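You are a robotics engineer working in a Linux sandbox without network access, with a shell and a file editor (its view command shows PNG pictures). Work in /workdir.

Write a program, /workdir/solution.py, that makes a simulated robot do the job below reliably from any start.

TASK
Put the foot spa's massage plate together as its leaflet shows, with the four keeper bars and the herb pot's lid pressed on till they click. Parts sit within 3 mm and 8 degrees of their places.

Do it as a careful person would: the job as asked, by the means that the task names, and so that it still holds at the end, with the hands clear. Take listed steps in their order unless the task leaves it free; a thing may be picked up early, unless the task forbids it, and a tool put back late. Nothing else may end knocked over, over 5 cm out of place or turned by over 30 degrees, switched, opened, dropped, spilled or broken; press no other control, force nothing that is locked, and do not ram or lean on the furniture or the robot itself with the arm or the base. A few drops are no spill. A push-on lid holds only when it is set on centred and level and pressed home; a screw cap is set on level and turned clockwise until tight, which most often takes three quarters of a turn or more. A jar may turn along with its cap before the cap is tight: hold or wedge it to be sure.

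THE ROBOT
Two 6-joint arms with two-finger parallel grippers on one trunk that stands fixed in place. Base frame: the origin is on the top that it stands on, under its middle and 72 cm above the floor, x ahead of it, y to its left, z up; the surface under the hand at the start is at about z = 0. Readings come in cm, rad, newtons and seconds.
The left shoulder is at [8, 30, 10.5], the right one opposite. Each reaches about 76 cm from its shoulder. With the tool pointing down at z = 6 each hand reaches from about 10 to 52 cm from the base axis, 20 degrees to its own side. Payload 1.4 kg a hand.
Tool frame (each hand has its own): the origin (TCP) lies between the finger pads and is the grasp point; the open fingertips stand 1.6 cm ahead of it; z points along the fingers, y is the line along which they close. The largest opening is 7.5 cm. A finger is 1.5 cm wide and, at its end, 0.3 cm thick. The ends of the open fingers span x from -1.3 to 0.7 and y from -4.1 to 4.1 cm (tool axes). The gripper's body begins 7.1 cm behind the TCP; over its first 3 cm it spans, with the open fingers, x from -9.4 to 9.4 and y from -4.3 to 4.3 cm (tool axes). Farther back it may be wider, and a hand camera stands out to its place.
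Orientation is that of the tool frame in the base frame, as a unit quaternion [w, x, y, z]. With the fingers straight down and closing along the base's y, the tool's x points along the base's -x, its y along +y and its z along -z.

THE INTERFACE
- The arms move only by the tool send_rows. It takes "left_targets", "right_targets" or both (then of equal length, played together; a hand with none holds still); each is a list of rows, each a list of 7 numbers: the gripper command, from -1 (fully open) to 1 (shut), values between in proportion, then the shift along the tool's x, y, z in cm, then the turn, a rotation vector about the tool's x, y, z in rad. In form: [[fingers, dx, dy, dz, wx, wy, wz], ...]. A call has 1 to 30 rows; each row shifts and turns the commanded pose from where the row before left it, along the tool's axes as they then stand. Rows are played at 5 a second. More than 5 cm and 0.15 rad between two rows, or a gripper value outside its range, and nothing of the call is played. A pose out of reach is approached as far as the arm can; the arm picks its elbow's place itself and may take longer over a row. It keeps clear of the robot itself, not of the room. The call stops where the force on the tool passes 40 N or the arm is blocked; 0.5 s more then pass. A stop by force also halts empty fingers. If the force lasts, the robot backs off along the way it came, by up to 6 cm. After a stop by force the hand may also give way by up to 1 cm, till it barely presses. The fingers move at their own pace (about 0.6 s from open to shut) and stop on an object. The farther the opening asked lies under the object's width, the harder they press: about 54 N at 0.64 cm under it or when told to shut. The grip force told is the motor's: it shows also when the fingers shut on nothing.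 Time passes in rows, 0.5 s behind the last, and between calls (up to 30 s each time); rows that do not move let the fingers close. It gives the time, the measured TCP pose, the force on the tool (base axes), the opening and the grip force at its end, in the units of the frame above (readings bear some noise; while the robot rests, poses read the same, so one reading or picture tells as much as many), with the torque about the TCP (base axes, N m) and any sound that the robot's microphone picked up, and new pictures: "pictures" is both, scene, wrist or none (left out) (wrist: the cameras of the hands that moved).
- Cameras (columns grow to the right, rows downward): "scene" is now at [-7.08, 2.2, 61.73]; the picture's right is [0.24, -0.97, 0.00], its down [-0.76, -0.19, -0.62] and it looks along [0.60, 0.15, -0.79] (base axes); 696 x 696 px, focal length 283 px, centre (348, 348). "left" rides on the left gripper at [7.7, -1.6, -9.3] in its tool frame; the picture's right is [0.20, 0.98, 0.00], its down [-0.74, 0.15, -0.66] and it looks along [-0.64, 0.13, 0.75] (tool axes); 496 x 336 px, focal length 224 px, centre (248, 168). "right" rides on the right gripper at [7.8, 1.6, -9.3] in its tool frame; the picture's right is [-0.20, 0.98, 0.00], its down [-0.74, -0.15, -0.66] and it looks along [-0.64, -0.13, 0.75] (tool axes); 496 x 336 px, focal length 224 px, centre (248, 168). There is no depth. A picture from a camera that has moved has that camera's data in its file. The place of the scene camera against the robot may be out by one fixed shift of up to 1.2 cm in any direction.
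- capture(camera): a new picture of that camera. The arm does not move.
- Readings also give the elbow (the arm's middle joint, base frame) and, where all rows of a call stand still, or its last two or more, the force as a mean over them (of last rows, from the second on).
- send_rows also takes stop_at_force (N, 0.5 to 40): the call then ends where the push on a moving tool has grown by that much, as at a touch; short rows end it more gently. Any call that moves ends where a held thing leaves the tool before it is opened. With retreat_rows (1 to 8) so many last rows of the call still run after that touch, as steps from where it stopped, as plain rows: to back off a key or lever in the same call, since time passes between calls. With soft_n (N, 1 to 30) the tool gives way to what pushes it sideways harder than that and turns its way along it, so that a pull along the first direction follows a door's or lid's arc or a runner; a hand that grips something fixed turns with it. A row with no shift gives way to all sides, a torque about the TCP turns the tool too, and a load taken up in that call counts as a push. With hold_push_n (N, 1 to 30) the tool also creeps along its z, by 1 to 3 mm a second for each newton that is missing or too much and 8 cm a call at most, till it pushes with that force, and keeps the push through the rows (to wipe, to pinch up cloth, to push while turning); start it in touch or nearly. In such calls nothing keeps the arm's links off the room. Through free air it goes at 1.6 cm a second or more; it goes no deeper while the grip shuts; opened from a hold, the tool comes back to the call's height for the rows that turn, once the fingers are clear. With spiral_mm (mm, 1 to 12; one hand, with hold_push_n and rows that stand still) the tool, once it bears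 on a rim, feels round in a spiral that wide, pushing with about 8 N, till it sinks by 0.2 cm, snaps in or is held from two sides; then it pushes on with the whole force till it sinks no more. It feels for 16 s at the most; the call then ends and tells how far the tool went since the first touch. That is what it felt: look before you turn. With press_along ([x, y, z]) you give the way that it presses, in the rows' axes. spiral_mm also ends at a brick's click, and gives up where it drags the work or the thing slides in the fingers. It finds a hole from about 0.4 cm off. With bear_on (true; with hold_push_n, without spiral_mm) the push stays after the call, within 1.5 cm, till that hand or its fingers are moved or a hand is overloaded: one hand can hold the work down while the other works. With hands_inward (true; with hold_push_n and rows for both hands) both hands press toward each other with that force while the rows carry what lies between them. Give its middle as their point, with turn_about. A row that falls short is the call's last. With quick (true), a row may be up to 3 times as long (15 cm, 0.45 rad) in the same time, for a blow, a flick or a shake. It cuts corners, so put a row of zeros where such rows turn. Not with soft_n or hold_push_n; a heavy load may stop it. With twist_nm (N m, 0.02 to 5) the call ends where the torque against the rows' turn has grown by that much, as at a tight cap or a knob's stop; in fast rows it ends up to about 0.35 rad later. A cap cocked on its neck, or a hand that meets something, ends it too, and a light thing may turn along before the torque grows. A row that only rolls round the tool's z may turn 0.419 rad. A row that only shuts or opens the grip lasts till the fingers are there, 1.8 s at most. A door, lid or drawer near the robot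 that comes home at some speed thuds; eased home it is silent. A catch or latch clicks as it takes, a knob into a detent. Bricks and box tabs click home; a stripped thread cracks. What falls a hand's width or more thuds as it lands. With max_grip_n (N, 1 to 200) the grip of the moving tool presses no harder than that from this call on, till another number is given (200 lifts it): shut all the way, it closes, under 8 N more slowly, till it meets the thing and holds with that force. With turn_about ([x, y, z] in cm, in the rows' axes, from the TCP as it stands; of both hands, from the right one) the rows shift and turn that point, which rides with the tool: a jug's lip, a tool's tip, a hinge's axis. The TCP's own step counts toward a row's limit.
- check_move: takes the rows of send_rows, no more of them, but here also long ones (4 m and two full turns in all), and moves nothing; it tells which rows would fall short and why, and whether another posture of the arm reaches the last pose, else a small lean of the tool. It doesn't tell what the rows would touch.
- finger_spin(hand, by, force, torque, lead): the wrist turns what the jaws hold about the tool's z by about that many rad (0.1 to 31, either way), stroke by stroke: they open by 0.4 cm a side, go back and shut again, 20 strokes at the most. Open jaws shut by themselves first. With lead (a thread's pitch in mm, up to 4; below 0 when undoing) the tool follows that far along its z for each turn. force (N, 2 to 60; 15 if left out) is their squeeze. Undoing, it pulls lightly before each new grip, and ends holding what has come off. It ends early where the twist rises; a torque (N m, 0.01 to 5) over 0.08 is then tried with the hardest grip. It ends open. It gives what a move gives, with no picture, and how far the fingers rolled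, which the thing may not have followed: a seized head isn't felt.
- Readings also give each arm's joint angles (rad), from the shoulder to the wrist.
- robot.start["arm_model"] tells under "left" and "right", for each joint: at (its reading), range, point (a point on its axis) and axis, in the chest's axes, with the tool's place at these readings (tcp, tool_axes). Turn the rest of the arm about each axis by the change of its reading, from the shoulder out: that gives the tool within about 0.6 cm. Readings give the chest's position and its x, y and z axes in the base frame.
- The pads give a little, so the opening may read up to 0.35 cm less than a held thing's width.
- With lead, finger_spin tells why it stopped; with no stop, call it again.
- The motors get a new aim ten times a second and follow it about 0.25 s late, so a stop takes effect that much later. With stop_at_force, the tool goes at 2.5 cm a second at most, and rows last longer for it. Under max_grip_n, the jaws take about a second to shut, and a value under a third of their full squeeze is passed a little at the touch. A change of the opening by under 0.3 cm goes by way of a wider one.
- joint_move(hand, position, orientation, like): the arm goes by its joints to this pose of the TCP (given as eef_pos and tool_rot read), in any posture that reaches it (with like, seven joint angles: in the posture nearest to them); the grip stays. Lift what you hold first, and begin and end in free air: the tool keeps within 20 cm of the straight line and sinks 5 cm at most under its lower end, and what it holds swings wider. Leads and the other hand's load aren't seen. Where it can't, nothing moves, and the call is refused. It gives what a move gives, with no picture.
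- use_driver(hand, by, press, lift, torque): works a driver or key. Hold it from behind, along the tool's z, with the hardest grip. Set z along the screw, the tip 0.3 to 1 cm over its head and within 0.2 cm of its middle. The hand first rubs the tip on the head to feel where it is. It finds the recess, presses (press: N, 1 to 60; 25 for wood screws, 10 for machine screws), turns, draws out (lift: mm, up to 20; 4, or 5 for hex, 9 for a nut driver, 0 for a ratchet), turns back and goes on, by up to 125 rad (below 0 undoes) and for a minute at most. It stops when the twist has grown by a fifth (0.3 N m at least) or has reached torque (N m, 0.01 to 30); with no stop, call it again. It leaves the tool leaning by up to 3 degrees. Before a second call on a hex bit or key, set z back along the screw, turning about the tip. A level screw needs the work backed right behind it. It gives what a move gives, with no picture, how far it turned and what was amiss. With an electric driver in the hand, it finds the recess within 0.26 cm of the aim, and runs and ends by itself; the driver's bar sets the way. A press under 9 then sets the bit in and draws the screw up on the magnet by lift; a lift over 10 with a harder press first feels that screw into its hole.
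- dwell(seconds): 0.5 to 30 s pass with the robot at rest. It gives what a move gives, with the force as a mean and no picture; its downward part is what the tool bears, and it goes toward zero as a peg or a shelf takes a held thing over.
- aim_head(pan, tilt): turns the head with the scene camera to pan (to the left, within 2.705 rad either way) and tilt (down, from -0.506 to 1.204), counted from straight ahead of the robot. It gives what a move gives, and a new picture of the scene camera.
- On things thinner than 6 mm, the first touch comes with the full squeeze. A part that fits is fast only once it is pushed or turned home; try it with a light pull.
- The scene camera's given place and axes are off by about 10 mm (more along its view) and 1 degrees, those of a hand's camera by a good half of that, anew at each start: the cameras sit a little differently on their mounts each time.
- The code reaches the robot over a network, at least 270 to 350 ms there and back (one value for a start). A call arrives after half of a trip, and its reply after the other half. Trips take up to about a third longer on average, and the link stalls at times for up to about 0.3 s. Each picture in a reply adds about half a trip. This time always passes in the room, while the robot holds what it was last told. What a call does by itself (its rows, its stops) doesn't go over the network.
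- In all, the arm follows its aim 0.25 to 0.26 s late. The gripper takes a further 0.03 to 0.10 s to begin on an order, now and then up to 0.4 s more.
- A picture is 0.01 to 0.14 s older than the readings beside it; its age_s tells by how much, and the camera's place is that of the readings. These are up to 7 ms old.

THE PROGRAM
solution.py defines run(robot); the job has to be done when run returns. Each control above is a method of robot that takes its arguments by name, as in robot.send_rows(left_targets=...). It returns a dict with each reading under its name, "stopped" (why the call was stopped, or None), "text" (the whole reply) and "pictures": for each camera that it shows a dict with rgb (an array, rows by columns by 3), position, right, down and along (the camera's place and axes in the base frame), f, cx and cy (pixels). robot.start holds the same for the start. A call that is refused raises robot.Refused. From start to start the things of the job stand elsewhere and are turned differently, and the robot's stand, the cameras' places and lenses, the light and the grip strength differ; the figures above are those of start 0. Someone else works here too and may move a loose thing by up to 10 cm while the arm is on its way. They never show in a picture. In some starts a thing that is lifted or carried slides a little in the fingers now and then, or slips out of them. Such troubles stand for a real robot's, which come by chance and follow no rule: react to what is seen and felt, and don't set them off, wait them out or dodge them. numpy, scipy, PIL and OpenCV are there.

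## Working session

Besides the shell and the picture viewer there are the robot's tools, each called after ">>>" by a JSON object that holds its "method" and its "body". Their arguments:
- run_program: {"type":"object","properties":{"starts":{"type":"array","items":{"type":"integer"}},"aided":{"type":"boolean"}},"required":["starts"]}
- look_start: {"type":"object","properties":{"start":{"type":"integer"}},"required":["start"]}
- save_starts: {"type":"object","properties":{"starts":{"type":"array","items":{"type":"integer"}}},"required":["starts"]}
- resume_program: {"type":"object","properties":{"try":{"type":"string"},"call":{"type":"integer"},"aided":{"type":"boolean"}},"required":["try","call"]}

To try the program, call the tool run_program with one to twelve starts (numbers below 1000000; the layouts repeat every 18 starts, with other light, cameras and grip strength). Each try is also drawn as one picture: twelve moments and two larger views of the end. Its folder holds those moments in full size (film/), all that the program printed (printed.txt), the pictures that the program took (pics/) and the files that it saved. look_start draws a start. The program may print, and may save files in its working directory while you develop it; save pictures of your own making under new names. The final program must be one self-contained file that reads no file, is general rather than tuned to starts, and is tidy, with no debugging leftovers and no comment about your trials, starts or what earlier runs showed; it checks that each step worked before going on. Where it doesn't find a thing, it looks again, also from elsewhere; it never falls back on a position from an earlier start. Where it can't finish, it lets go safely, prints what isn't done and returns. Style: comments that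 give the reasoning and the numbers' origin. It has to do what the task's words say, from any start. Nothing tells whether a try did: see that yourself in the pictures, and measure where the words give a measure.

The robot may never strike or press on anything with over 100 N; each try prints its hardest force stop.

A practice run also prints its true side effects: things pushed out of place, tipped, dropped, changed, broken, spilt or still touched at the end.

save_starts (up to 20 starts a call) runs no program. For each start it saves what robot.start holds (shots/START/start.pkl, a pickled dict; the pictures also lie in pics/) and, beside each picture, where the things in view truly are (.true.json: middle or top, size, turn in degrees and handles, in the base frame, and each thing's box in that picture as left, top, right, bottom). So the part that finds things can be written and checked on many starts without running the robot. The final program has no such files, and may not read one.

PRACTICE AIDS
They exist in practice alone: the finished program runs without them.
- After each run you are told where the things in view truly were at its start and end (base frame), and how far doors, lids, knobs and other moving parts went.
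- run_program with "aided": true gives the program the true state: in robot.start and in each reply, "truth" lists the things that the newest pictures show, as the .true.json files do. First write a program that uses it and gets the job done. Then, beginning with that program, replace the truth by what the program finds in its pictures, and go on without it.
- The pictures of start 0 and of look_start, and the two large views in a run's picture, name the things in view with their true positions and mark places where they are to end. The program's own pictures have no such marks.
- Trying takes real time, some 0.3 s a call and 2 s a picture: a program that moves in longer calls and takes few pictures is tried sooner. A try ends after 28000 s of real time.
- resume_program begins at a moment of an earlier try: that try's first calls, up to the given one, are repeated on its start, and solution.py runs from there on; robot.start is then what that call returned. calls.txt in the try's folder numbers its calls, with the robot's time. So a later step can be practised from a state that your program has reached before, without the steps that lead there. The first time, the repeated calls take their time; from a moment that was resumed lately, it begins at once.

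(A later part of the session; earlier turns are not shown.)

```bash
cd /workdir; ls; wc -l src/*.py; cat src/a_geo.py src/b_fit.py
```

```text
__pycache__
ba.py
cal0.pkl
cal_finger.py
cal_parts.py
cal_plate.py
cal_run.py
dd.py
dev.py
dv.py
em0.py
em1.py
em2.py
em3.py
ex.py
fing.pkl
kin.py
pics
runs
shots
solution.py
src
start0
t1.py
t2.py
t3.py
t4.py
t5.py
t6.py
tr.py
v
views.pkl
views.py
vw.py
x1.py
   69 src/a_geo.py
  302 src/b_fit.py
  162 src/c_shapes.py
   77 src/d_chain.py
   55 src/e_body.py
  133 src/f_room.py
  154 src/g_arm.py
   34 src/h_plan.py
  230 src/j_job.py
 1216 total
import functools
import itertools

import cv2
import numpy as np
from scipy.spatial import ConvexHull
from scipy.spatial.transform import Rotation

# --------------------------------------------------------------------------------------
# Poses: 4 x 4 matrices, lengths in cm.
# --------------------------------------------------------------------------------------

EX, EY, EZ = np.eye(3)
DEG = np.pi / 180
inv = np.linalg.inv
norm = np.linalg.norm


def unit(v):
    return v / (norm(v, axis=-1, keepdims=True) + 1e-12)


def rot(vector):
    return cv2.Rodrigues(np.asarray(vector, float))[0]


def rotvec(R):
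    return Rotation.from_matrix(R).as_rotvec()


def pose(p=(0, 0, 0), R=np.eye(3)):
    T = np.eye(4)
    T[:3, :3], T[:3, 3] = R, p
    return T


def apply(T, points):
    return np.asarray(points, float) @ T[:3, :3].T + T[:3, 3]


def shifted(T, shift):
    T = np.array(T)
    T[..., :3, 3] += shift
    return T


def nudged(T, twist):
    """T shifted by twist[:3] and turned about its own origin by twist[3:] (outer axes)."""
    return pose(T[:3, 3] + twist[:3], rot(twist[3:]) @ T[:3, :3])


def twist_between(A, B):
    """The twist that nudges A to B; either may be a row of poses."""
    turn = rotvec(B[..., :3, :3] @ np.swapaxes(A[..., :3, :3], -1, -2))
    return np.concatenate([B[..., :3, 3] - A[..., :3, 3], turn], axis=-1)


def turn_between(a, b):
    """The least turn that takes direction a to direction b."""
    axis = np.cross(a, b)
    return rot(unit(axis) * np.arctan2(norm(axis), a @ b))


def yawed(p, yaw):
    return pose(p, rot(EZ * yaw))


def yaw_of(T):
    return np.arctan2(T[1, 0], T[0, 0])
from a_geo import *
# --------------------------------------------------------------------------------------
# Model fitting: a thing's pose from the edges and dark spots that it shows in a picture.
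# --------------------------------------------------------------------------------------


def edge_rows(points, along, bright):
    return np.hstack(np.broadcast_arrays(points, along, bright))


def arc_rows(middle, radius, bright, count, arc):
    a = arc[0] + (np.arange(count) + 0.5) / count * (arc[1] - arc[0])
    out = np.c_[np.cos(a), np.sin(a), 0 * a]
    return edge_rows(middle + radius * out, np.cross(EZ, out), -bright * out)


class Shape:
    """What a thing shows (edges, outlines of round parts, dark spots) and what it hides."""

    def __init__(self, rough=0.0, filter_=None):
        self.edges = np.zeros((0, 9))    # point, direction, way to the brighter side
        self.spots = np.zeros((0, 4))    # middle, radius
        self.cones, self.caps, self.solids = [], [], []
        self.rough = rough               # by how many cm the true outline may stray from this one
        self.filter = filter_            # weights of red, green and blue that show the thing best

    def add(self, other, T):
        """Takes in another shape that stands at the pose T."""
        self.edges = np.vstack([self.edges, np.c_[apply(T, other.edges[:, :3]), other.edges[:, 3:6] @ T[:3, :3].T,
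                                                  other.edges[:, 6:] @ T[:3, :3].T]])
        self.spots = np.vstack([self.spots, np.c_[apply(T, other.spots[:, :3]), other.spots[:, 3]]])
        self.solids += [planes @ inv(T) for planes in other.solids]

    def line(self, a, b, bright=(0, 0, 0), count=None):
        a, b = np.array(a, float), np.array(b, float)
        count = count or max(2, round(norm(b - a) / 0.35))
        points = a + np.outer((np.arange(count) + 0.5) / count, b - a)
        self.edges = np.vstack([self.edges, edge_rows(points, unit(b - a), bright)])

    def circle(self, middle, radius, bright=0, count=40, arc=(0, 2 * np.pi)):
        """A level circle; bright is 1 where its inside is the brighter side, -1 for its outside."""
        self.edges = np.vstack([self.edges, arc_rows(middle, radius, bright, count, arc)])

    def cone(self, middle, low, high, bright=0, count=4):
        """The two outlines of an upright cone's side, between two (height, radius) pairs."""
        self.cones.append((np.array(middle, float), low, high, bright, count))

    def solid(self, corners):
        self.solids.append(np.unique(ConvexHull(corners).equations.round(5), axis=0))

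    def box(self, xs, ys, zs):
        self.solid(list(itertools.product(xs, ys, zs)))

    def drum(self, middle, *levels):
        """An upright round solid through (height, radius) pairs."""
        a = np.arange(20) * np.pi / 10
        self.solid([(middle[0] + r * np.cos(t), middle[1] + r * np.sin(t), z)
                    for z, r in levels for t in a])

    def edges_from(self, eye):
        """All edge samples, with the outlines of round parts as they are seen from that point."""
        parts = [self.edges]
        for middle, (z0, r0), (z1, r1), bright, count in self.cones:
            e, slope = eye - np.r_[middle, z0], (r1 - r0) / (z1 - z0)
            swing = np.arccos(np.clip((r0 + slope * e[2]) / (norm(e[:2]) + 1e-9), -1, 1))
            t = (np.arange(count) + 0.5) / count
            for a in np.arctan2(e[1], e[0]) + np.array([-swing, swing]):
                out = np.array([np.cos(a), np.sin(a), 0])
                points = np.r_[middle, 0] + np.outer(r0 + t * (r1 - r0), out) + np.outer(z0 + t * (z1 - z0), EZ)
                parts.append(edge_rows(points, unit(EZ + slope * out), -bright * out))
        for z, near, far in self.caps:   # a dark drum's end: only half of its circle is outline
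            facing = (eye[2] - z) * z > 0
            a = np.arctan2(eye[1], eye[0]) + np.pi * facing
            parts.append(arc_rows((0, 0, z), near if facing else far, -1, 24, (a - 1.4, a + 1.4)))
        return np.vstack(parts)

    def hides(self, eye, points, grow):
        """Which points lie behind the solids, grown by that much (all in the shape's frame)."""
        if not self.solids or not len(points):
            return np.zeros(len(points), bool)
        planes = np.vstack(self.solids)
        first = np.cumsum([0] + [len(s) for s in self.solids[:-1]])
        rate = (points - eye) @ planes[:, :3].T
        rate[np.abs(rate) < 1e-9] = 1e-9
        t = (grow - planes[:, 3] - planes[:, :3] @ eye) / rate
        enter = np.maximum.reduceat(np.where(rate < 0, t, 0), first, axis=1)
        leave = np.minimum.reduceat(np.where(rate > 0, t, 1), first, axis=1)
        return (enter < leave).any(axis=1)


class View:
    """One picture, the camera's pose, and the things that may stand in front of others."""

    def __init__(self, picture, T=None, screens=()):
        self.rgb = cv2.GaussianBlur(picture["rgb"].astype(np.float32), (0, 0), 0.6)
        self.cache = {}
        self.f = picture["f"]
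        self.centre = np.array([picture["cx"], picture["cy"]]) - 0.5
        axes = np.array([picture["right"], picture["down"], picture["along"]]).T
        self.told = pose(picture["position"], Rotation.from_matrix(axes).as_matrix())
        self.T = self.told if T is None else T
        self.screens = list(screens)     # (shape, pose in the camera's frame, margin)

    def image(self, shape):
        """The picture through the shape's filter."""
        if shape.filter is None:
            return self.rgb
        if shape.filter not in self.cache:
            self.cache[shape.filter] = np.maximum(self.rgb @ np.float32(shape.filter), 0)[..., None].repeat(3, axis=2)
        return self.cache[shape.filter]

    def pixels(self, points):
        """Pixels of points given in the camera's frame."""
        return self.f * points[..., :2] / np.maximum(points[..., 2:], 0.1) + self.centre

    def inside(self, points, border=3):
        uv = self.pixels(points)
        size = np.array(self.rgb.shape[1::-1]) - 1
        return (points[:, 2] > 2) & (uv > border).all(axis=1) & (uv < size - border).all(axis=1)

    def shows(self, shape, M, points):
        """Which of a shape's points can be seen; M is its pose in the camera's frame."""
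        seen = self.inside(apply(M, points))
        for other, N, grow in [(shape, M, -0.03)] + self.screens:
            to_other = inv(N)
            seen[seen] = ~other.hides(to_other[:3, 3], apply(to_other @ M, points[seen]), grow)
        return seen

    def outline(self, shape, M):
        """The visible edge samples: rows, pixels, normals in the picture and whether those
        point to the brighter side (1) or that isn't known (0)."""
        rows = shape.edges_from(inv(M)[:3, 3])
        rows = rows[self.shows(shape, M, rows[:, :3])]
        uv = self.pixels(apply(M, rows[:, :3]))
        along = self.pixels(apply(M, rows[:, :3] + 0.01 * rows[:, 3:6])) - uv
        normal = unit(along)[:, ::-1] * [1, -1]
        across = self.pixels(apply(M, rows[:, :3] + 0.01 * rows[:, 6:9])) - uv
        side = np.sign((across * normal).sum(axis=1))
        normal[side < 0] *= -1
        return rows, uv, normal, np.abs(side)


def sample(image, uv):
    """The picture's values between its pixels."""
    flat = uv.reshape(len(uv), -1, 2).astype(np.float32)
    values = cv2.remap(image, flat, None, cv2.INTER_CUBIC, borderMode=cv2.BORDER_REPLICATE)
    return values.reshape(uv.shape[:-1] + image.shape[2:])


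def find_edges(image, uv, normal, signed, reach):
    """Across each sample, the offset in pixels of the likeliest colour step, and its strength."""
    steps = np.arange(-reach - 1, reach + 1.01, 0.5)
    along = normal[:, ::-1] * [1, -1]
    grid = (uv[:, None, None] + steps[None, :, None, None] * normal[:, None, None]
            + np.array([-1, 0, 1])[None, None, :, None] * along[:, None, None])
    profile = sample(image, grid).mean(axis=2)
    slope = profile[:, 2:] - profile[:, :-2]
    size = norm(slope, axis=2) / np.sqrt(3)
    size[(signed[:, None] > 0) & (slope.sum(axis=2) < 0)] = 0
    left, mid, right = size[:, :-2], size[:, 1:-1], size[:, 2:]
    where = steps[2:-2] + 0.25 * (left - right) / np.minimum(left - 2 * mid + right, -1e-6)
    # Contrast counts relative to the brightness, so that edges in shadow weigh as much.
    strength = mid / (20 + profile.mean(axis=2)[:, 2:-2])
    liking = np.where((mid >= left) & (mid > right), np.sqrt(strength), 0)
    best = (liking * np.exp(-0.5 * (np.clip(where, -99, 99) / (0.6 * reach)) ** 2)).argmax(axis=1)
    each = np.arange(len(uv))
    return where[each, best], liking[each, best] ** 2


def find_spots(image, uv, radius, reach):
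    """The middle of the dark spot nearest to each pixel, and how much darker than its rim it is."""
    found, depth = uv.copy(), np.zeros(len(uv))
    for i, (at, r) in enumerate(zip(uv, radius)):
        half = int(reach + 2 * r + 4)
        patch = cv2.getRectSubPix(image, (2 * half + 1, 2 * half + 1), tuple(at.round()))
        log = np.log(patch.mean(axis=2) + 10)
        dark = cv2.GaussianBlur(log, (0, 0), 1.1 * r + 0.6) - cv2.GaussianBlur(log, (0, 0), 0.55 * r + 0.2)
        y, x = np.mgrid[-half:half + 1, -half:half + 1]
        peaks = (dark == cv2.dilate(dark, np.ones((3, 3)))) & (np.hypot(x, y) <= reach + 0.8)
        liking = np.where(peaks, dark * np.exp(-0.5 * (x * x + y * y) / (reach + 1) ** 2), 0)
        v, u = np.unravel_index(liking.argmax(), liking.shape)
        if liking[v, u] > 0:
            near = np.hypot(x - x[v, u], y - y[v, u]) <= 1.2 * r + 1
            mass = np.maximum(dark - 0.4 * dark[v, u], 0) * near
            found[i] = at.round() + [(mass * x).sum() / mass.sum(), (mass * y).sum() / mass.sum()]
            depth[i] = dark[v, u]
    return found, depth


def matches(view, shape, M, reach):
    """Pairs of model and picture: (model points, pixels, normals, weights)."""
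    rows, uv, normal, signed = view.outline(shape, M)
    out = [(np.zeros((0, 3)), np.zeros((0, 2)), np.zeros((0, 2)), np.zeros(0))]
    if len(rows):
        offset, strength = find_edges(view.image(shape), uv, normal, signed, reach)
        # Below 1 % of contrast a step is grain; from 5 % on it is a sure edge.
        weight = np.clip((strength - 0.01) / 0.04, 0, 1)
        out.append((rows[:, :3], uv + np.where(weight > 0, offset, 0)[:, None] * normal, normal, weight))
    spots = shape.spots
    if len(spots):
        rim = spots[:, None, :3] + spots[:, None, 3:] * np.array([EX, -EX, EY, -EY])
        spots = spots[view.shows(shape, M, rim.reshape(-1, 3)).reshape(-1, 4).all(axis=1)]
    if len(spots):
        points = apply(M, spots[:, :3])
        found, depth = find_spots(view.rgb, view.pixels(points), 0.85 * view.f * spots[:, 3] / points[:, 2], reach)
        # A spot's middle averages over its whole rim: it is worth about four edge samples.
        weight = 4 * np.clip((depth - 0.03) / 0.05, 0, 1)
        for normal in np.eye(2):
            out.append((spots[:, :3], found, np.tile(normal, (len(spots), 1)), weight))
    return [np.concatenate(column) for column in zip(*out)]


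def misfit(view, M, points, found, normal):
    """Distances in pixels, and their rates for a twist of M in the camera's axes."""
    X = apply(M, points)
    error = ((view.pixels(X) - found) * normal).sum(axis=1)
    rate = np.c_[normal, -(normal * X[:, :2]).sum(axis=1) / X[:, 2]] * (view.f / X[:, 2:])
    return error, np.c_[rate, np.cross(X - M[:3, 3], rate)]


def spread(shift, turn, axes=np.eye(3)):
    """The information matrix of a pose that is known to so many cm and degrees along these axes."""
    sigma = np.r_[np.ones(3) * shift, np.ones(3) * turn * DEG]
    B = np.kron(np.eye(2), axes)
    return B @ np.diag(sigma ** -2.0) @ B.T


class Fit:
    """A fitted pose T, the share of its visible samples that the picture bears out, and their number."""

    def __init__(self, T, share, count, information):
        self.T, self.share, self.count, self.information = T, share, count, information


def refine(view, shape, T, expected, information, reaches=(6, 4, 3, 2, 2)):
    """Moves the pose T till the shape lies on the picture's edges, held by what is expected."""
    to_camera = inv(view.T)
    B = np.kron(np.eye(2), to_camera[:3, :3])
    share, count, H = 0, 0, information
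    stray = view.f * shape.rough / norm(T[:3, 3] - view.T[:3, 3])
    for reach in reaches:
        points, found, normal, weight = matches(view, shape, to_camera @ T, reach + round(stray))
        if len(points) < 8:
            return Fit(T, 0, 0, information)
        for _ in range(3):
            error, rate = misfit(view, to_camera @ T, points, found, normal)
            rate = rate @ B
            w = weight / (1 + (error / (0.3 * reach + stray)) ** 2) ** 2 / (1 + stray)
            H = rate.T @ (w[:, None] * rate) + information
            pull = information @ twist_between(T, expected) - rate.T @ (w * error)
            T = nudged(T, np.linalg.solve(H, pull))
        count = len(points)
        share = np.mean(np.minimum(weight, 1) * (np.abs(error) < 1 + 0.5 * stray))
    return Fit(T, share, count, H)


def edge_maps(view, shape):
    """Edge strength for 16 directions of brightening, softened so that a near miss still scores."""
    key = ("edges", shape.filter)
    if key not in view.cache:
        log = np.log(view.image(shape) + 20)
        gx, gy = (cv2.Sobel(log, cv2.CV_32F, *d) / 8 for d in ((1, 0), (0, 1)))
        maps, channels = np.zeros((16,) + log.shape[:2], np.float32), np.ones((1, 3))
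        for k in range(8):
            cos, sin = np.float32([np.cos(k * np.pi / 8), np.sin(k * np.pi / 8)])
            across, along = gx * cos + gy * sin, gy * cos - gx * sin
            clean = np.clip(np.sqrt(cv2.transform(across ** 2, channels))
                            - 1.5 * np.sqrt(cv2.transform(along ** 2, channels)), 0, 0.08)
            rising = cv2.transform(across, channels) > 0
            for j, part in ((k, clean * rising), (k + 8, clean * ~rising)):
                maps[j] = cv2.GaussianBlur(cv2.dilate(part, np.ones((2, 2))), (0, 0), 1.2)
        maps[:, [0, -1]] = maps[:, :, [0, -1]] = 0     # this border stands for all that lies beyond it
        view.cache[key] = maps
    return view.cache[key]


def slide(view, shape, T, radius, keep=2):
    """The best (score, pose) pairs for the shape when it is slid across the picture."""
    M = inv(view.T) @ T
    rows, uv, normal, signed = view.outline(shape, M)
    if len(rows) < 8:
        return []
    maps = edge_maps(view, shape)
    bins = np.round(np.arctan2(normal[:, 1], normal[:, 0]) * 8 / np.pi).astype(int)
    score = np.zeros((2 * radius + 1,) * 2, np.float32)
    for b, sure, at in zip(bins, signed, uv.round()):
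        for j in (b,) if sure else (b, b + 8):
            score += cv2.getRectSubPix(maps[j % 16], score.shape, tuple(at))
    peaks = np.argwhere(score == cv2.dilate(score, np.ones((7, 7))))
    middle = uv.mean(axis=0) - view.centre
    out = []
    for v, u in peaks[np.argsort(-score[tuple(peaks.T)])[:keep]]:
        turn = turn_between(np.r_[middle, view.f], np.r_[middle + [u - radius, v - radius], view.f])
        out.append((score[v, u] / len(rows), view.T @ pose(R=turn) @ M))
    return out


def locate(view, shape, expected, information, guesses, radius, tries=5):
    """Slides each guess over the picture, refines the most promising ones and gives the best fit."""
    starts = sorted((s for T in guesses for s in slide(view, shape, T, radius)), key=lambda s: -s[0])
    fits = [refine(view, shape, T, expected, information) for _, T in starts[:tries]]
    return max(fits, key=lambda fit: fit.share * fit.count ** 0.25, default=Fit(expected, 0, 0, information))
```

```bash
cd /workdir; cat src/c_shapes.py src/d_chain.py src/e_body.py
```

```text
from b_fit import *
# --------------------------------------------------------------------------------------
# The things' shapes, measured in close-up pictures.  The plate's frame has its origin in the
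# middle of its underside, x toward its far edge and z up.
# --------------------------------------------------------------------------------------

MAT = 0.9                            # the work board's thickness
SLAB, WALL, SLOT, PEG = 0.5, 2.9, 1.92, 3.7   # heights of floor, walls, slot floors and peg tips
WALLS, LANES, SLOTS, PEGS = (-11.5, -4.5, 4.5, 11.5), (-8, 8), (-5, 0, 5), (-2.5, 2.5)
POST, RING = (-4, 0), (4, 0)


def plate_shape():
    s = Shape()
    for y in WALLS:
        s.box((-7.5, 7.5), (y - 0.5, y + 0.5), (0, SLOT))
        for a, b in ((-7.5, -5.62), (-4.38, -0.62), (0.62, 4.38), (5.62, 7.5)):
            # The slots are 0.84 wide and open out by 0.2 a side at the top.
            s.solid([(x, y + side, z) for side in (-0.5, 0.5) for z, more in ((WALL, 0), (WALL - 0.2, 0.2), (SLAB, 0.2))
                     for x in (max(a - more, -7.5), min(b + more, 7.5))])
            for k in (-1, 1):
                s.line((a, y + k / 2, WALL), (b, y + k / 2, WALL), -k * EY)
        for k in (-1, 1):
            s.line((-7.5, y + k / 2, SLAB), (7.5, y + k / 2, SLAB), k * EY, 30)
            s.line((7.5 * k, y - 0.5, WALL), (7.5 * k, y + 0.5, WALL), -k * EX)
            s.line((7.5 * k, y - 0.5, SLAB), (7.5 * k, y + 0.5, SLAB), k * EX)
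            for x in (-7.5, 7.5):
                s.line((x, y + k / 2, SLAB + 0.1), (x, y + k / 2, WALL - 0.1), count=5)
            for x in SLOTS:
                s.line((x - 0.32, y + k / 2, SLOT), (x + 0.32, y + k / 2, SLOT))
                for side in (-0.42, 0.42):
                    s.line((x + side, y + k / 2, SLOT + 0.1), (x + side, y + k / 2, WALL - 0.3))
        for x in PEGS:
            s.cone((x, y), (WALL + 0.1, 0.25), (WALL + 0.45, 0.25), count=2)
    for k in (-1, 1):
        s.line((8.5 * k, -11.5, SLAB), (8.5 * k, 11.5, SLAB), -k * EX, 50)
        s.line((-7, 13 * k, SLAB), (7, 13 * k, SLAB), -k * EY, 30)
        for j in (-1, 1):            # cleats hide the middle of the lower rim
            s.line((8.5 * k, 6.5 * j, 0.05), (8.5 * k, 11.5 * j, 0.05), -k * EX)
            s.line((3.5 * j, 13 * k, 0.05), (7 * j, 13 * k, 0.05), -k * EY)
    corners = [(7, 11.5), (-7, 11.5), (-7, -11.5), (7, -11.5)]
    for i, corner in enumerate(corners):
        for z in (0.05, SLAB):
            s.circle((*corner, z), 1.5, 1, 6, (i * np.pi / 2, (i + 1) * np.pi / 2))
    s.solid([(x + 1.5 * np.cos(a), y + 1.5 * np.sin(a), z) for x, y in corners
             for a in np.arange(12) * np.pi / 6 for z in (-0.1, SLAB)])
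    for radius, side in ((2.3, 1), (1.945, -1)):
        s.circle((*RING, 1.18), radius, side, 32)
        s.circle((*RING, SLAB), radius, -side, 32)
    for a in np.arange(8) * np.pi / 4:
        s.solid([(RING[0] + r * np.cos(a + b), r * np.sin(a + b), z)
                 for r in (2.1, 2.3) for b in (0, np.pi / 4) for z in (0, 1.18)])
    s.cone(POST, (SLAB + 0.1, 0.585), (1.42, 0.585), count=3)
    s.circle((*POST, SLAB), 0.585, -1, 12)
    s.circle((*POST, 1.67), 0.485, 1, 12)
    s.drum(POST, (0, 0.585), (1.47, 0.585), (1.67, 0.485))
    s.spots = np.array([(x, y + d, SLAB, 0.25) for x in PEGS for y in LANES for d in (-1.8, 0, 1.8)])
    return s


# A finger's outline in the tool's frame as (x, distance from its gripping face, z).
FINGER_BACK = [(0.47, 0.32, 1.64), (0.49, 0.8, -1.11), (0.47, 2.39, -4.84)]
FINGER_FLARE = [(0.48, -0.02, 1.46), (-0.64, 0.05, 1.64), (-1.93, 0.06, 0.24), (-5.41, 0.31, -3.57)]


@functools.lru_cache(maxsize=8)
def hand_shape(opening):
    s = Shape()
    for side in (-1, 1):
        def placed(points):
            return (np.array(points, float) + EY * opening / 2) * [1, side, 1]
        for chain in (placed(FINGER_BACK), placed(FINGER_FLARE)):
            for a, b in zip(chain, chain[1:]):
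                s.line(a, b)
        waist = [(0.49, 0, -1.11), FINGER_BACK[1], (-3.2, 0.1, -1.11), (-3.2, 0.4, -1.11)]
        s.solid(placed(waist + FINGER_FLARE[:3] + [FINGER_BACK[0], (-0.64, 0.3, 1.64), (0.48, 0, 1.64)]))
        s.solid(placed(waist + [FINGER_BACK[2], FINGER_FLARE[3]]
                       + [(x, y, -7) for x in (0.5, -8) for y in (0.3, 2.45)]))
    s.box((-9, 0.5), (-4.5, 4.5), (-14, -5.9))
    return s


PLATE = plate_shape()


# Each loose part has its origin in its middle.  Round parts have their axis along z; a bar is
# long along x.
def roller_shape(side, near, far, rough, filter_):
    """A roller seen through a filter that turns its colour black and leaves its steel pins bright."""
    s = Shape(rough, filter_)
    s.cone((0, 0), (-2.4, side), (2.4, side), -1, 16)
    for k in (-1, 1):
        s.caps.append((2.85 * k, near, far))
        s.cone((0, 0), *sorted([(2.9 * k, 0.29), (3.7 * k, 0.29)]), 1, 6)
        s.circle((0, 0, 2.85 * k), 0.29, 1, 20)
    s.drum((0, 0), (-2.85, near), (2.85, near))
    s.drum((0, 0), (-3.9, 0.29), (3.9, 0.29))
    return s


def bar_shape():
    s = Shape()
    for z, k in itertools.product((-0.58, 0.47), (-1, 1)):
        s.line((-7.1, 0.6 * k, z), (7.1, 0.6 * k, z), count=28)
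        s.line((7.49 * k, -0.3, z), (7.49 * k, 0.3, z), count=5)
    s.solid([(a * x, b * y, z) for a, b in itertools.product((-1, 1), (-1, 1))
             for x, y in ((7.49, 0.3), (7.2, 0.6)) for z in (-0.58, 0.47)])
    s.spots = np.array([(x, 0, 0.5, 0.28) for x in PEGS])
    return s


def pot_shape():
    s = Shape()
    s.circle((0, 0, 1.33), 1.884)
    s.circle((0, 0, 1.25), 1.48)
    s.circle((0, 0, 0.4), 1.41, count=24)        # the herbs' level
    s.circle((0, 0, -1.37), 1.87)
    s.cone((0, 0), (-1.1, 1.86), (1.2, 1.86), count=8)
    s.drum((0, 0), (-1.42, 1.87), (0.4, 1.87))
    for a in np.arange(12) * np.pi / 6:
        s.solid([(r * np.cos(a + b), r * np.sin(a + b), z)
                 for r in (1.6, 1.88) for b in (0, np.pi / 6) for z in (0, 1.31)])
    return s


def pumice_shape():
    """The dark foot is smooth and round; the stone on it is uneven, so little of it is used."""
    s = Shape()
    s.circle((0, 0, -1.7), 2.09, count=60)
    s.circle((0, 0, -0.29), 1.99, count=60)
    s.cone((0, 0), (-1.6, 2.09), (-0.4, 2.09), count=6)
    s.cone((0, 0), (0, 1.99), (1, 1.99), count=4)
    s.circle((0, 0, 1.62), 1.62, count=16)
    s.drum((0, 0), (-1.7, 2.09), (-0.4, 2.09))
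    s.drum((0, 0), (-0.29, 1.9), (1.1, 1.9), (1.62, 1.55))
    return s


def lid_shape():
    s = Shape()
    levels = (-0.29, 1.99), (0.56, 1.99), (0.77, 1.81)
    for z, radius in levels:
        s.circle((0, 0, z), radius)
    s.cone((0, 0), (-0.1, 1.99), (0.55, 1.99), count=3)
    s.drum((0, 0), *levels)
    s.spots = np.array([(r * np.cos(a), r * np.sin(a), 0.78, 0.14)
                        for r, count in ((0.6, 6), (1.3, 12)) for a in np.arange(count) * 2 * np.pi / count])
    return s


def cradle_shape():
    """The cheeks that carry the loose rollers beside the plate."""
    s = Shape()
    for x, y, k in itertools.product((-6, 0, 6), (-22.5, 22.5), (-1, 1)):
        ys = (y + 3.15 * k, y + 3.75 * k)
        s.box((x - 1.3, x + 1.3), ys, (0, 1.4))
        s.box((x - 1.3, x - 0.62), ys, (0, 1.9))
        s.box((x + 0.62, x + 1.3), ys, (0, 1.9))
    return s


CRADLES = cradle_shape()
from a_geo import *
# --------------------------------------------------------------------------------------
# Kinematics.  An arm is a turret, three parallel pitch joints and a two-joint wrist whose
# axes meet, so both directions have a closed form.  Everything here takes whole arrays.
# --------------------------------------------------------------------------------------

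JOINTS = [0, 1, 3, 4, 5, 6]          # the third of the seven readings is no joint on these arms
DOWN = np.diag([-1.0, 1.0, -1.0])    # the tool's axes with the fingers straight down


def turns(axis, angles):
    """Poses that turn about axis 0, 1 or 2 by these angles."""
    T = np.zeros(np.shape(angles) + (4, 4)) + np.eye(4)
    i, j = (axis + 1) % 3, (axis + 2) % 3
    T[..., i, i] = T[..., j, j] = np.cos(angles)
    T[..., j, i], T[..., i, j] = np.sin(angles), -np.sin(angles)
    return T


def wrapped(angle):
    return (angle + np.pi) % (2 * np.pi) - np.pi


class Chain:
    """The arm as its motors read it, measured from the model in the first reply."""

    def __init__(self, start, side):
        model = start["arm_model"][side]
        chest = pose(start["chest position"], Rotation.from_matrix(np.array(start["chest axes"]).T).as_matrix())
        at, self.limits = np.array(model["at"])[JOINTS], np.array(model["range"])[JOINTS]
        points, axes = np.array(model["point"])[JOINTS], unit(np.array(model["axis"])[JOINTS])
        if axes[0, 2] < 0:               # a mirrored arm counts its turret the other way
            at[0] *= -1
            self.limits[0] = -self.limits[0, ::-1]
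        self.base = chest @ pose(points[0])
        tool = pose(model["tcp"], Rotation.from_matrix(np.array(model["tool_axes"]).T).as_matrix())
        wrist = points[5] + axes[5] * ((points[4] - points[5]) @ axes[5])
        self.to_tool = pose(-apply(inv(tool), wrist) * [1, 0, 1])
        # In the arm's own plane a point is the complex number height + i * reach.
        flat = (np.vstack([points[1:4], wrist]) - points[0]) @ rot(EZ * at[0])
        flat = flat[:, 2] + 1j * flat[:, 0]
        self.shoulder = flat[0]
        self.links = np.diff(flat) * np.exp(-1j * np.cumsum(at[1:4]))
        self.limits[2, 0] = np.angle(self.links[0] / self.links[1]) + 0.15     # never quite stretched

    def joints(self, q):
        """The places of shoulder, elbow, forearm's end and wrist."""
        links = self.links * np.exp(1j * np.cumsum(q[..., 1:4], axis=-1))
        flat = self.shoulder + np.cumsum(np.concatenate([0 * links[..., :1], links], axis=-1), axis=-1)
        return apply(self.base, np.stack([flat.imag * np.cos(q[..., :1]), flat.imag * np.sin(q[..., :1]), flat.real], -1))

    def forward(self, q):
        T = (self.base @ turns(2, q[..., 0]) @ turns(1, q[..., 1:4].sum(axis=-1))
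             @ turns(0, q[..., 4] - np.pi / 2) @ turns(2, q[..., 5]))
        T[..., :3, 3] = self.joints(q)[..., 3, :]
        return T @ self.to_tool

    def inverse(self, T):
        """Joint angles, elbow up; where the arm is too short, it stretches toward the pose."""
        W = inv(self.base) @ T @ inv(self.to_tool)
        turret = np.arctan2(W[..., 1, 3], W[..., 0, 3])
        W = turns(2, -turret) @ W
        pitch = np.arctan2(W[..., 0, 2], W[..., 2, 2]) % (2 * np.pi)
        target = W[..., 2, 3] + 1j * W[..., 0, 3] - self.shoulder - self.links[2] * np.exp(1j * pitch)
        a, b = np.abs(self.links[:2])
        cosine = (np.abs(target) ** 2 - a * a - b * b) / (2 * a * b)
        bend = np.arccos(np.clip(cosine, -1, 1))
        upper = np.angle(target) - np.arctan2(b * np.sin(bend), a + b * np.cos(bend))
        shoulder = wrapped(upper - np.angle(self.links[0]))
        elbow = upper + bend - np.angle(self.links[1]) - shoulder
        return np.stack([turret, shoulder, elbow, pitch - shoulder - elbow,
                         np.pi / 2 - np.arcsin(np.clip(W[..., 1, 2], -1, 1)),
                         np.arctan2(W[..., 1, 0], W[..., 1, 1])], axis=-1)

    def slack(self, q):
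        """How far, in rad, the nearest joint is from its stop; below 0 the pose is out of reach."""
        return np.minimum(q - self.limits[:, 0], self.limits[:, 1] - q).min(axis=-1)
from c_shapes import *
from d_chain import *


class Body(Chain):
    """The arm as it truly stands: the chain with its errors, learnt from sightings of the plate."""

    # Spreads of: the base's pose, the joints' zeros, their give per rad, and the tool's pose.
    # Together they make up the centimetre and the 2 to 6 degrees by which the readings are off.
    SPREAD = np.r_[1.5, 1.5, 0.7, DEG * np.r_[0.7, 0.7, 1, 0.8, 0.7, 0.7, 2.5, 1.5, 3], [0.6 * DEG] * 6,
                   [0.25] * 3, [0.3 * DEG] * 3]
    MIDDLE = np.array([0, 0.5, 1.4, 1.1, np.pi / 2, 0])     # a usual working posture
    SCATTER = inv(spread(0.08, 0.2))                        # what the model leaves unexplained

    def __init__(self, start, side):
        super().__init__(start, side)
        self.errors = np.zeros(len(self.SPREAD))
        self.covariance = np.eye(len(self.SPREAD))          # of the errors, in units of their spreads
        self.sightings = []              # (joint angles, the tool's true pose, its weights)

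    def true_pose(self, q, errors=None):
        e = self.errors if errors is None else errors
        T = self.forward(q + e[6:12] + e[12:18] * (q - self.MIDDLE))
        return nudged(self.base, e[:6]) @ inv(self.base) @ T @ nudged(np.eye(4), e[18:])

    def angles_for(self, T):
        """The readings at which the tool truly has the pose T."""
        e = self.errors
        q = self.inverse(self.base @ inv(nudged(self.base, e[:6])) @ T @ inv(nudged(np.eye(4), e[18:])))
        return (q - e[6:12] + e[12:18] * self.MIDDLE) / (1 + e[12:18])

    def rates(self, q):
        """How the tool's pose changes with each error."""
        T = self.true_pose(q)
        return np.stack([twist_between(T, self.true_pose(q, self.errors + 1e-3 * step)) / 1e-3
                         for step in np.diag(self.SPREAD)], axis=-1)

    def doubt(self, q):
        """The covariance of the tool's true pose."""
        rate = self.rates(q)
        return rate @ self.covariance @ rate.T + self.SCATTER

    def learn(self, q, T, covariance):
        """Takes in a sighting; gives the twist that is left between the model and it."""
        information = inv(covariance + self.SCATTER)
        self.sightings = self.sightings[-50:] + [(q, T, np.linalg.cholesky(information).T)]
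        angles, poses, weights = map(np.array, zip(*self.sightings))
        for _ in range(2):
            miss = (weights @ twist_between(self.true_pose(angles), poses)[..., None])[..., 0]
            trust = 1 / np.sqrt(1 + (miss ** 2).mean(axis=1, keepdims=True) / 9)
            rate = np.vstack(trust[..., None] * weights @ self.rates(angles))
            self.covariance = inv(rate.T @ rate + np.eye(len(self.SPREAD)))
            pull = rate.T @ (trust * miss).ravel() - self.errors / self.SPREAD
            self.errors = self.errors + self.SPREAD * (self.covariance @ pull)
        return self.SCATTER @ information @ twist_between(self.true_pose(q), T)
```

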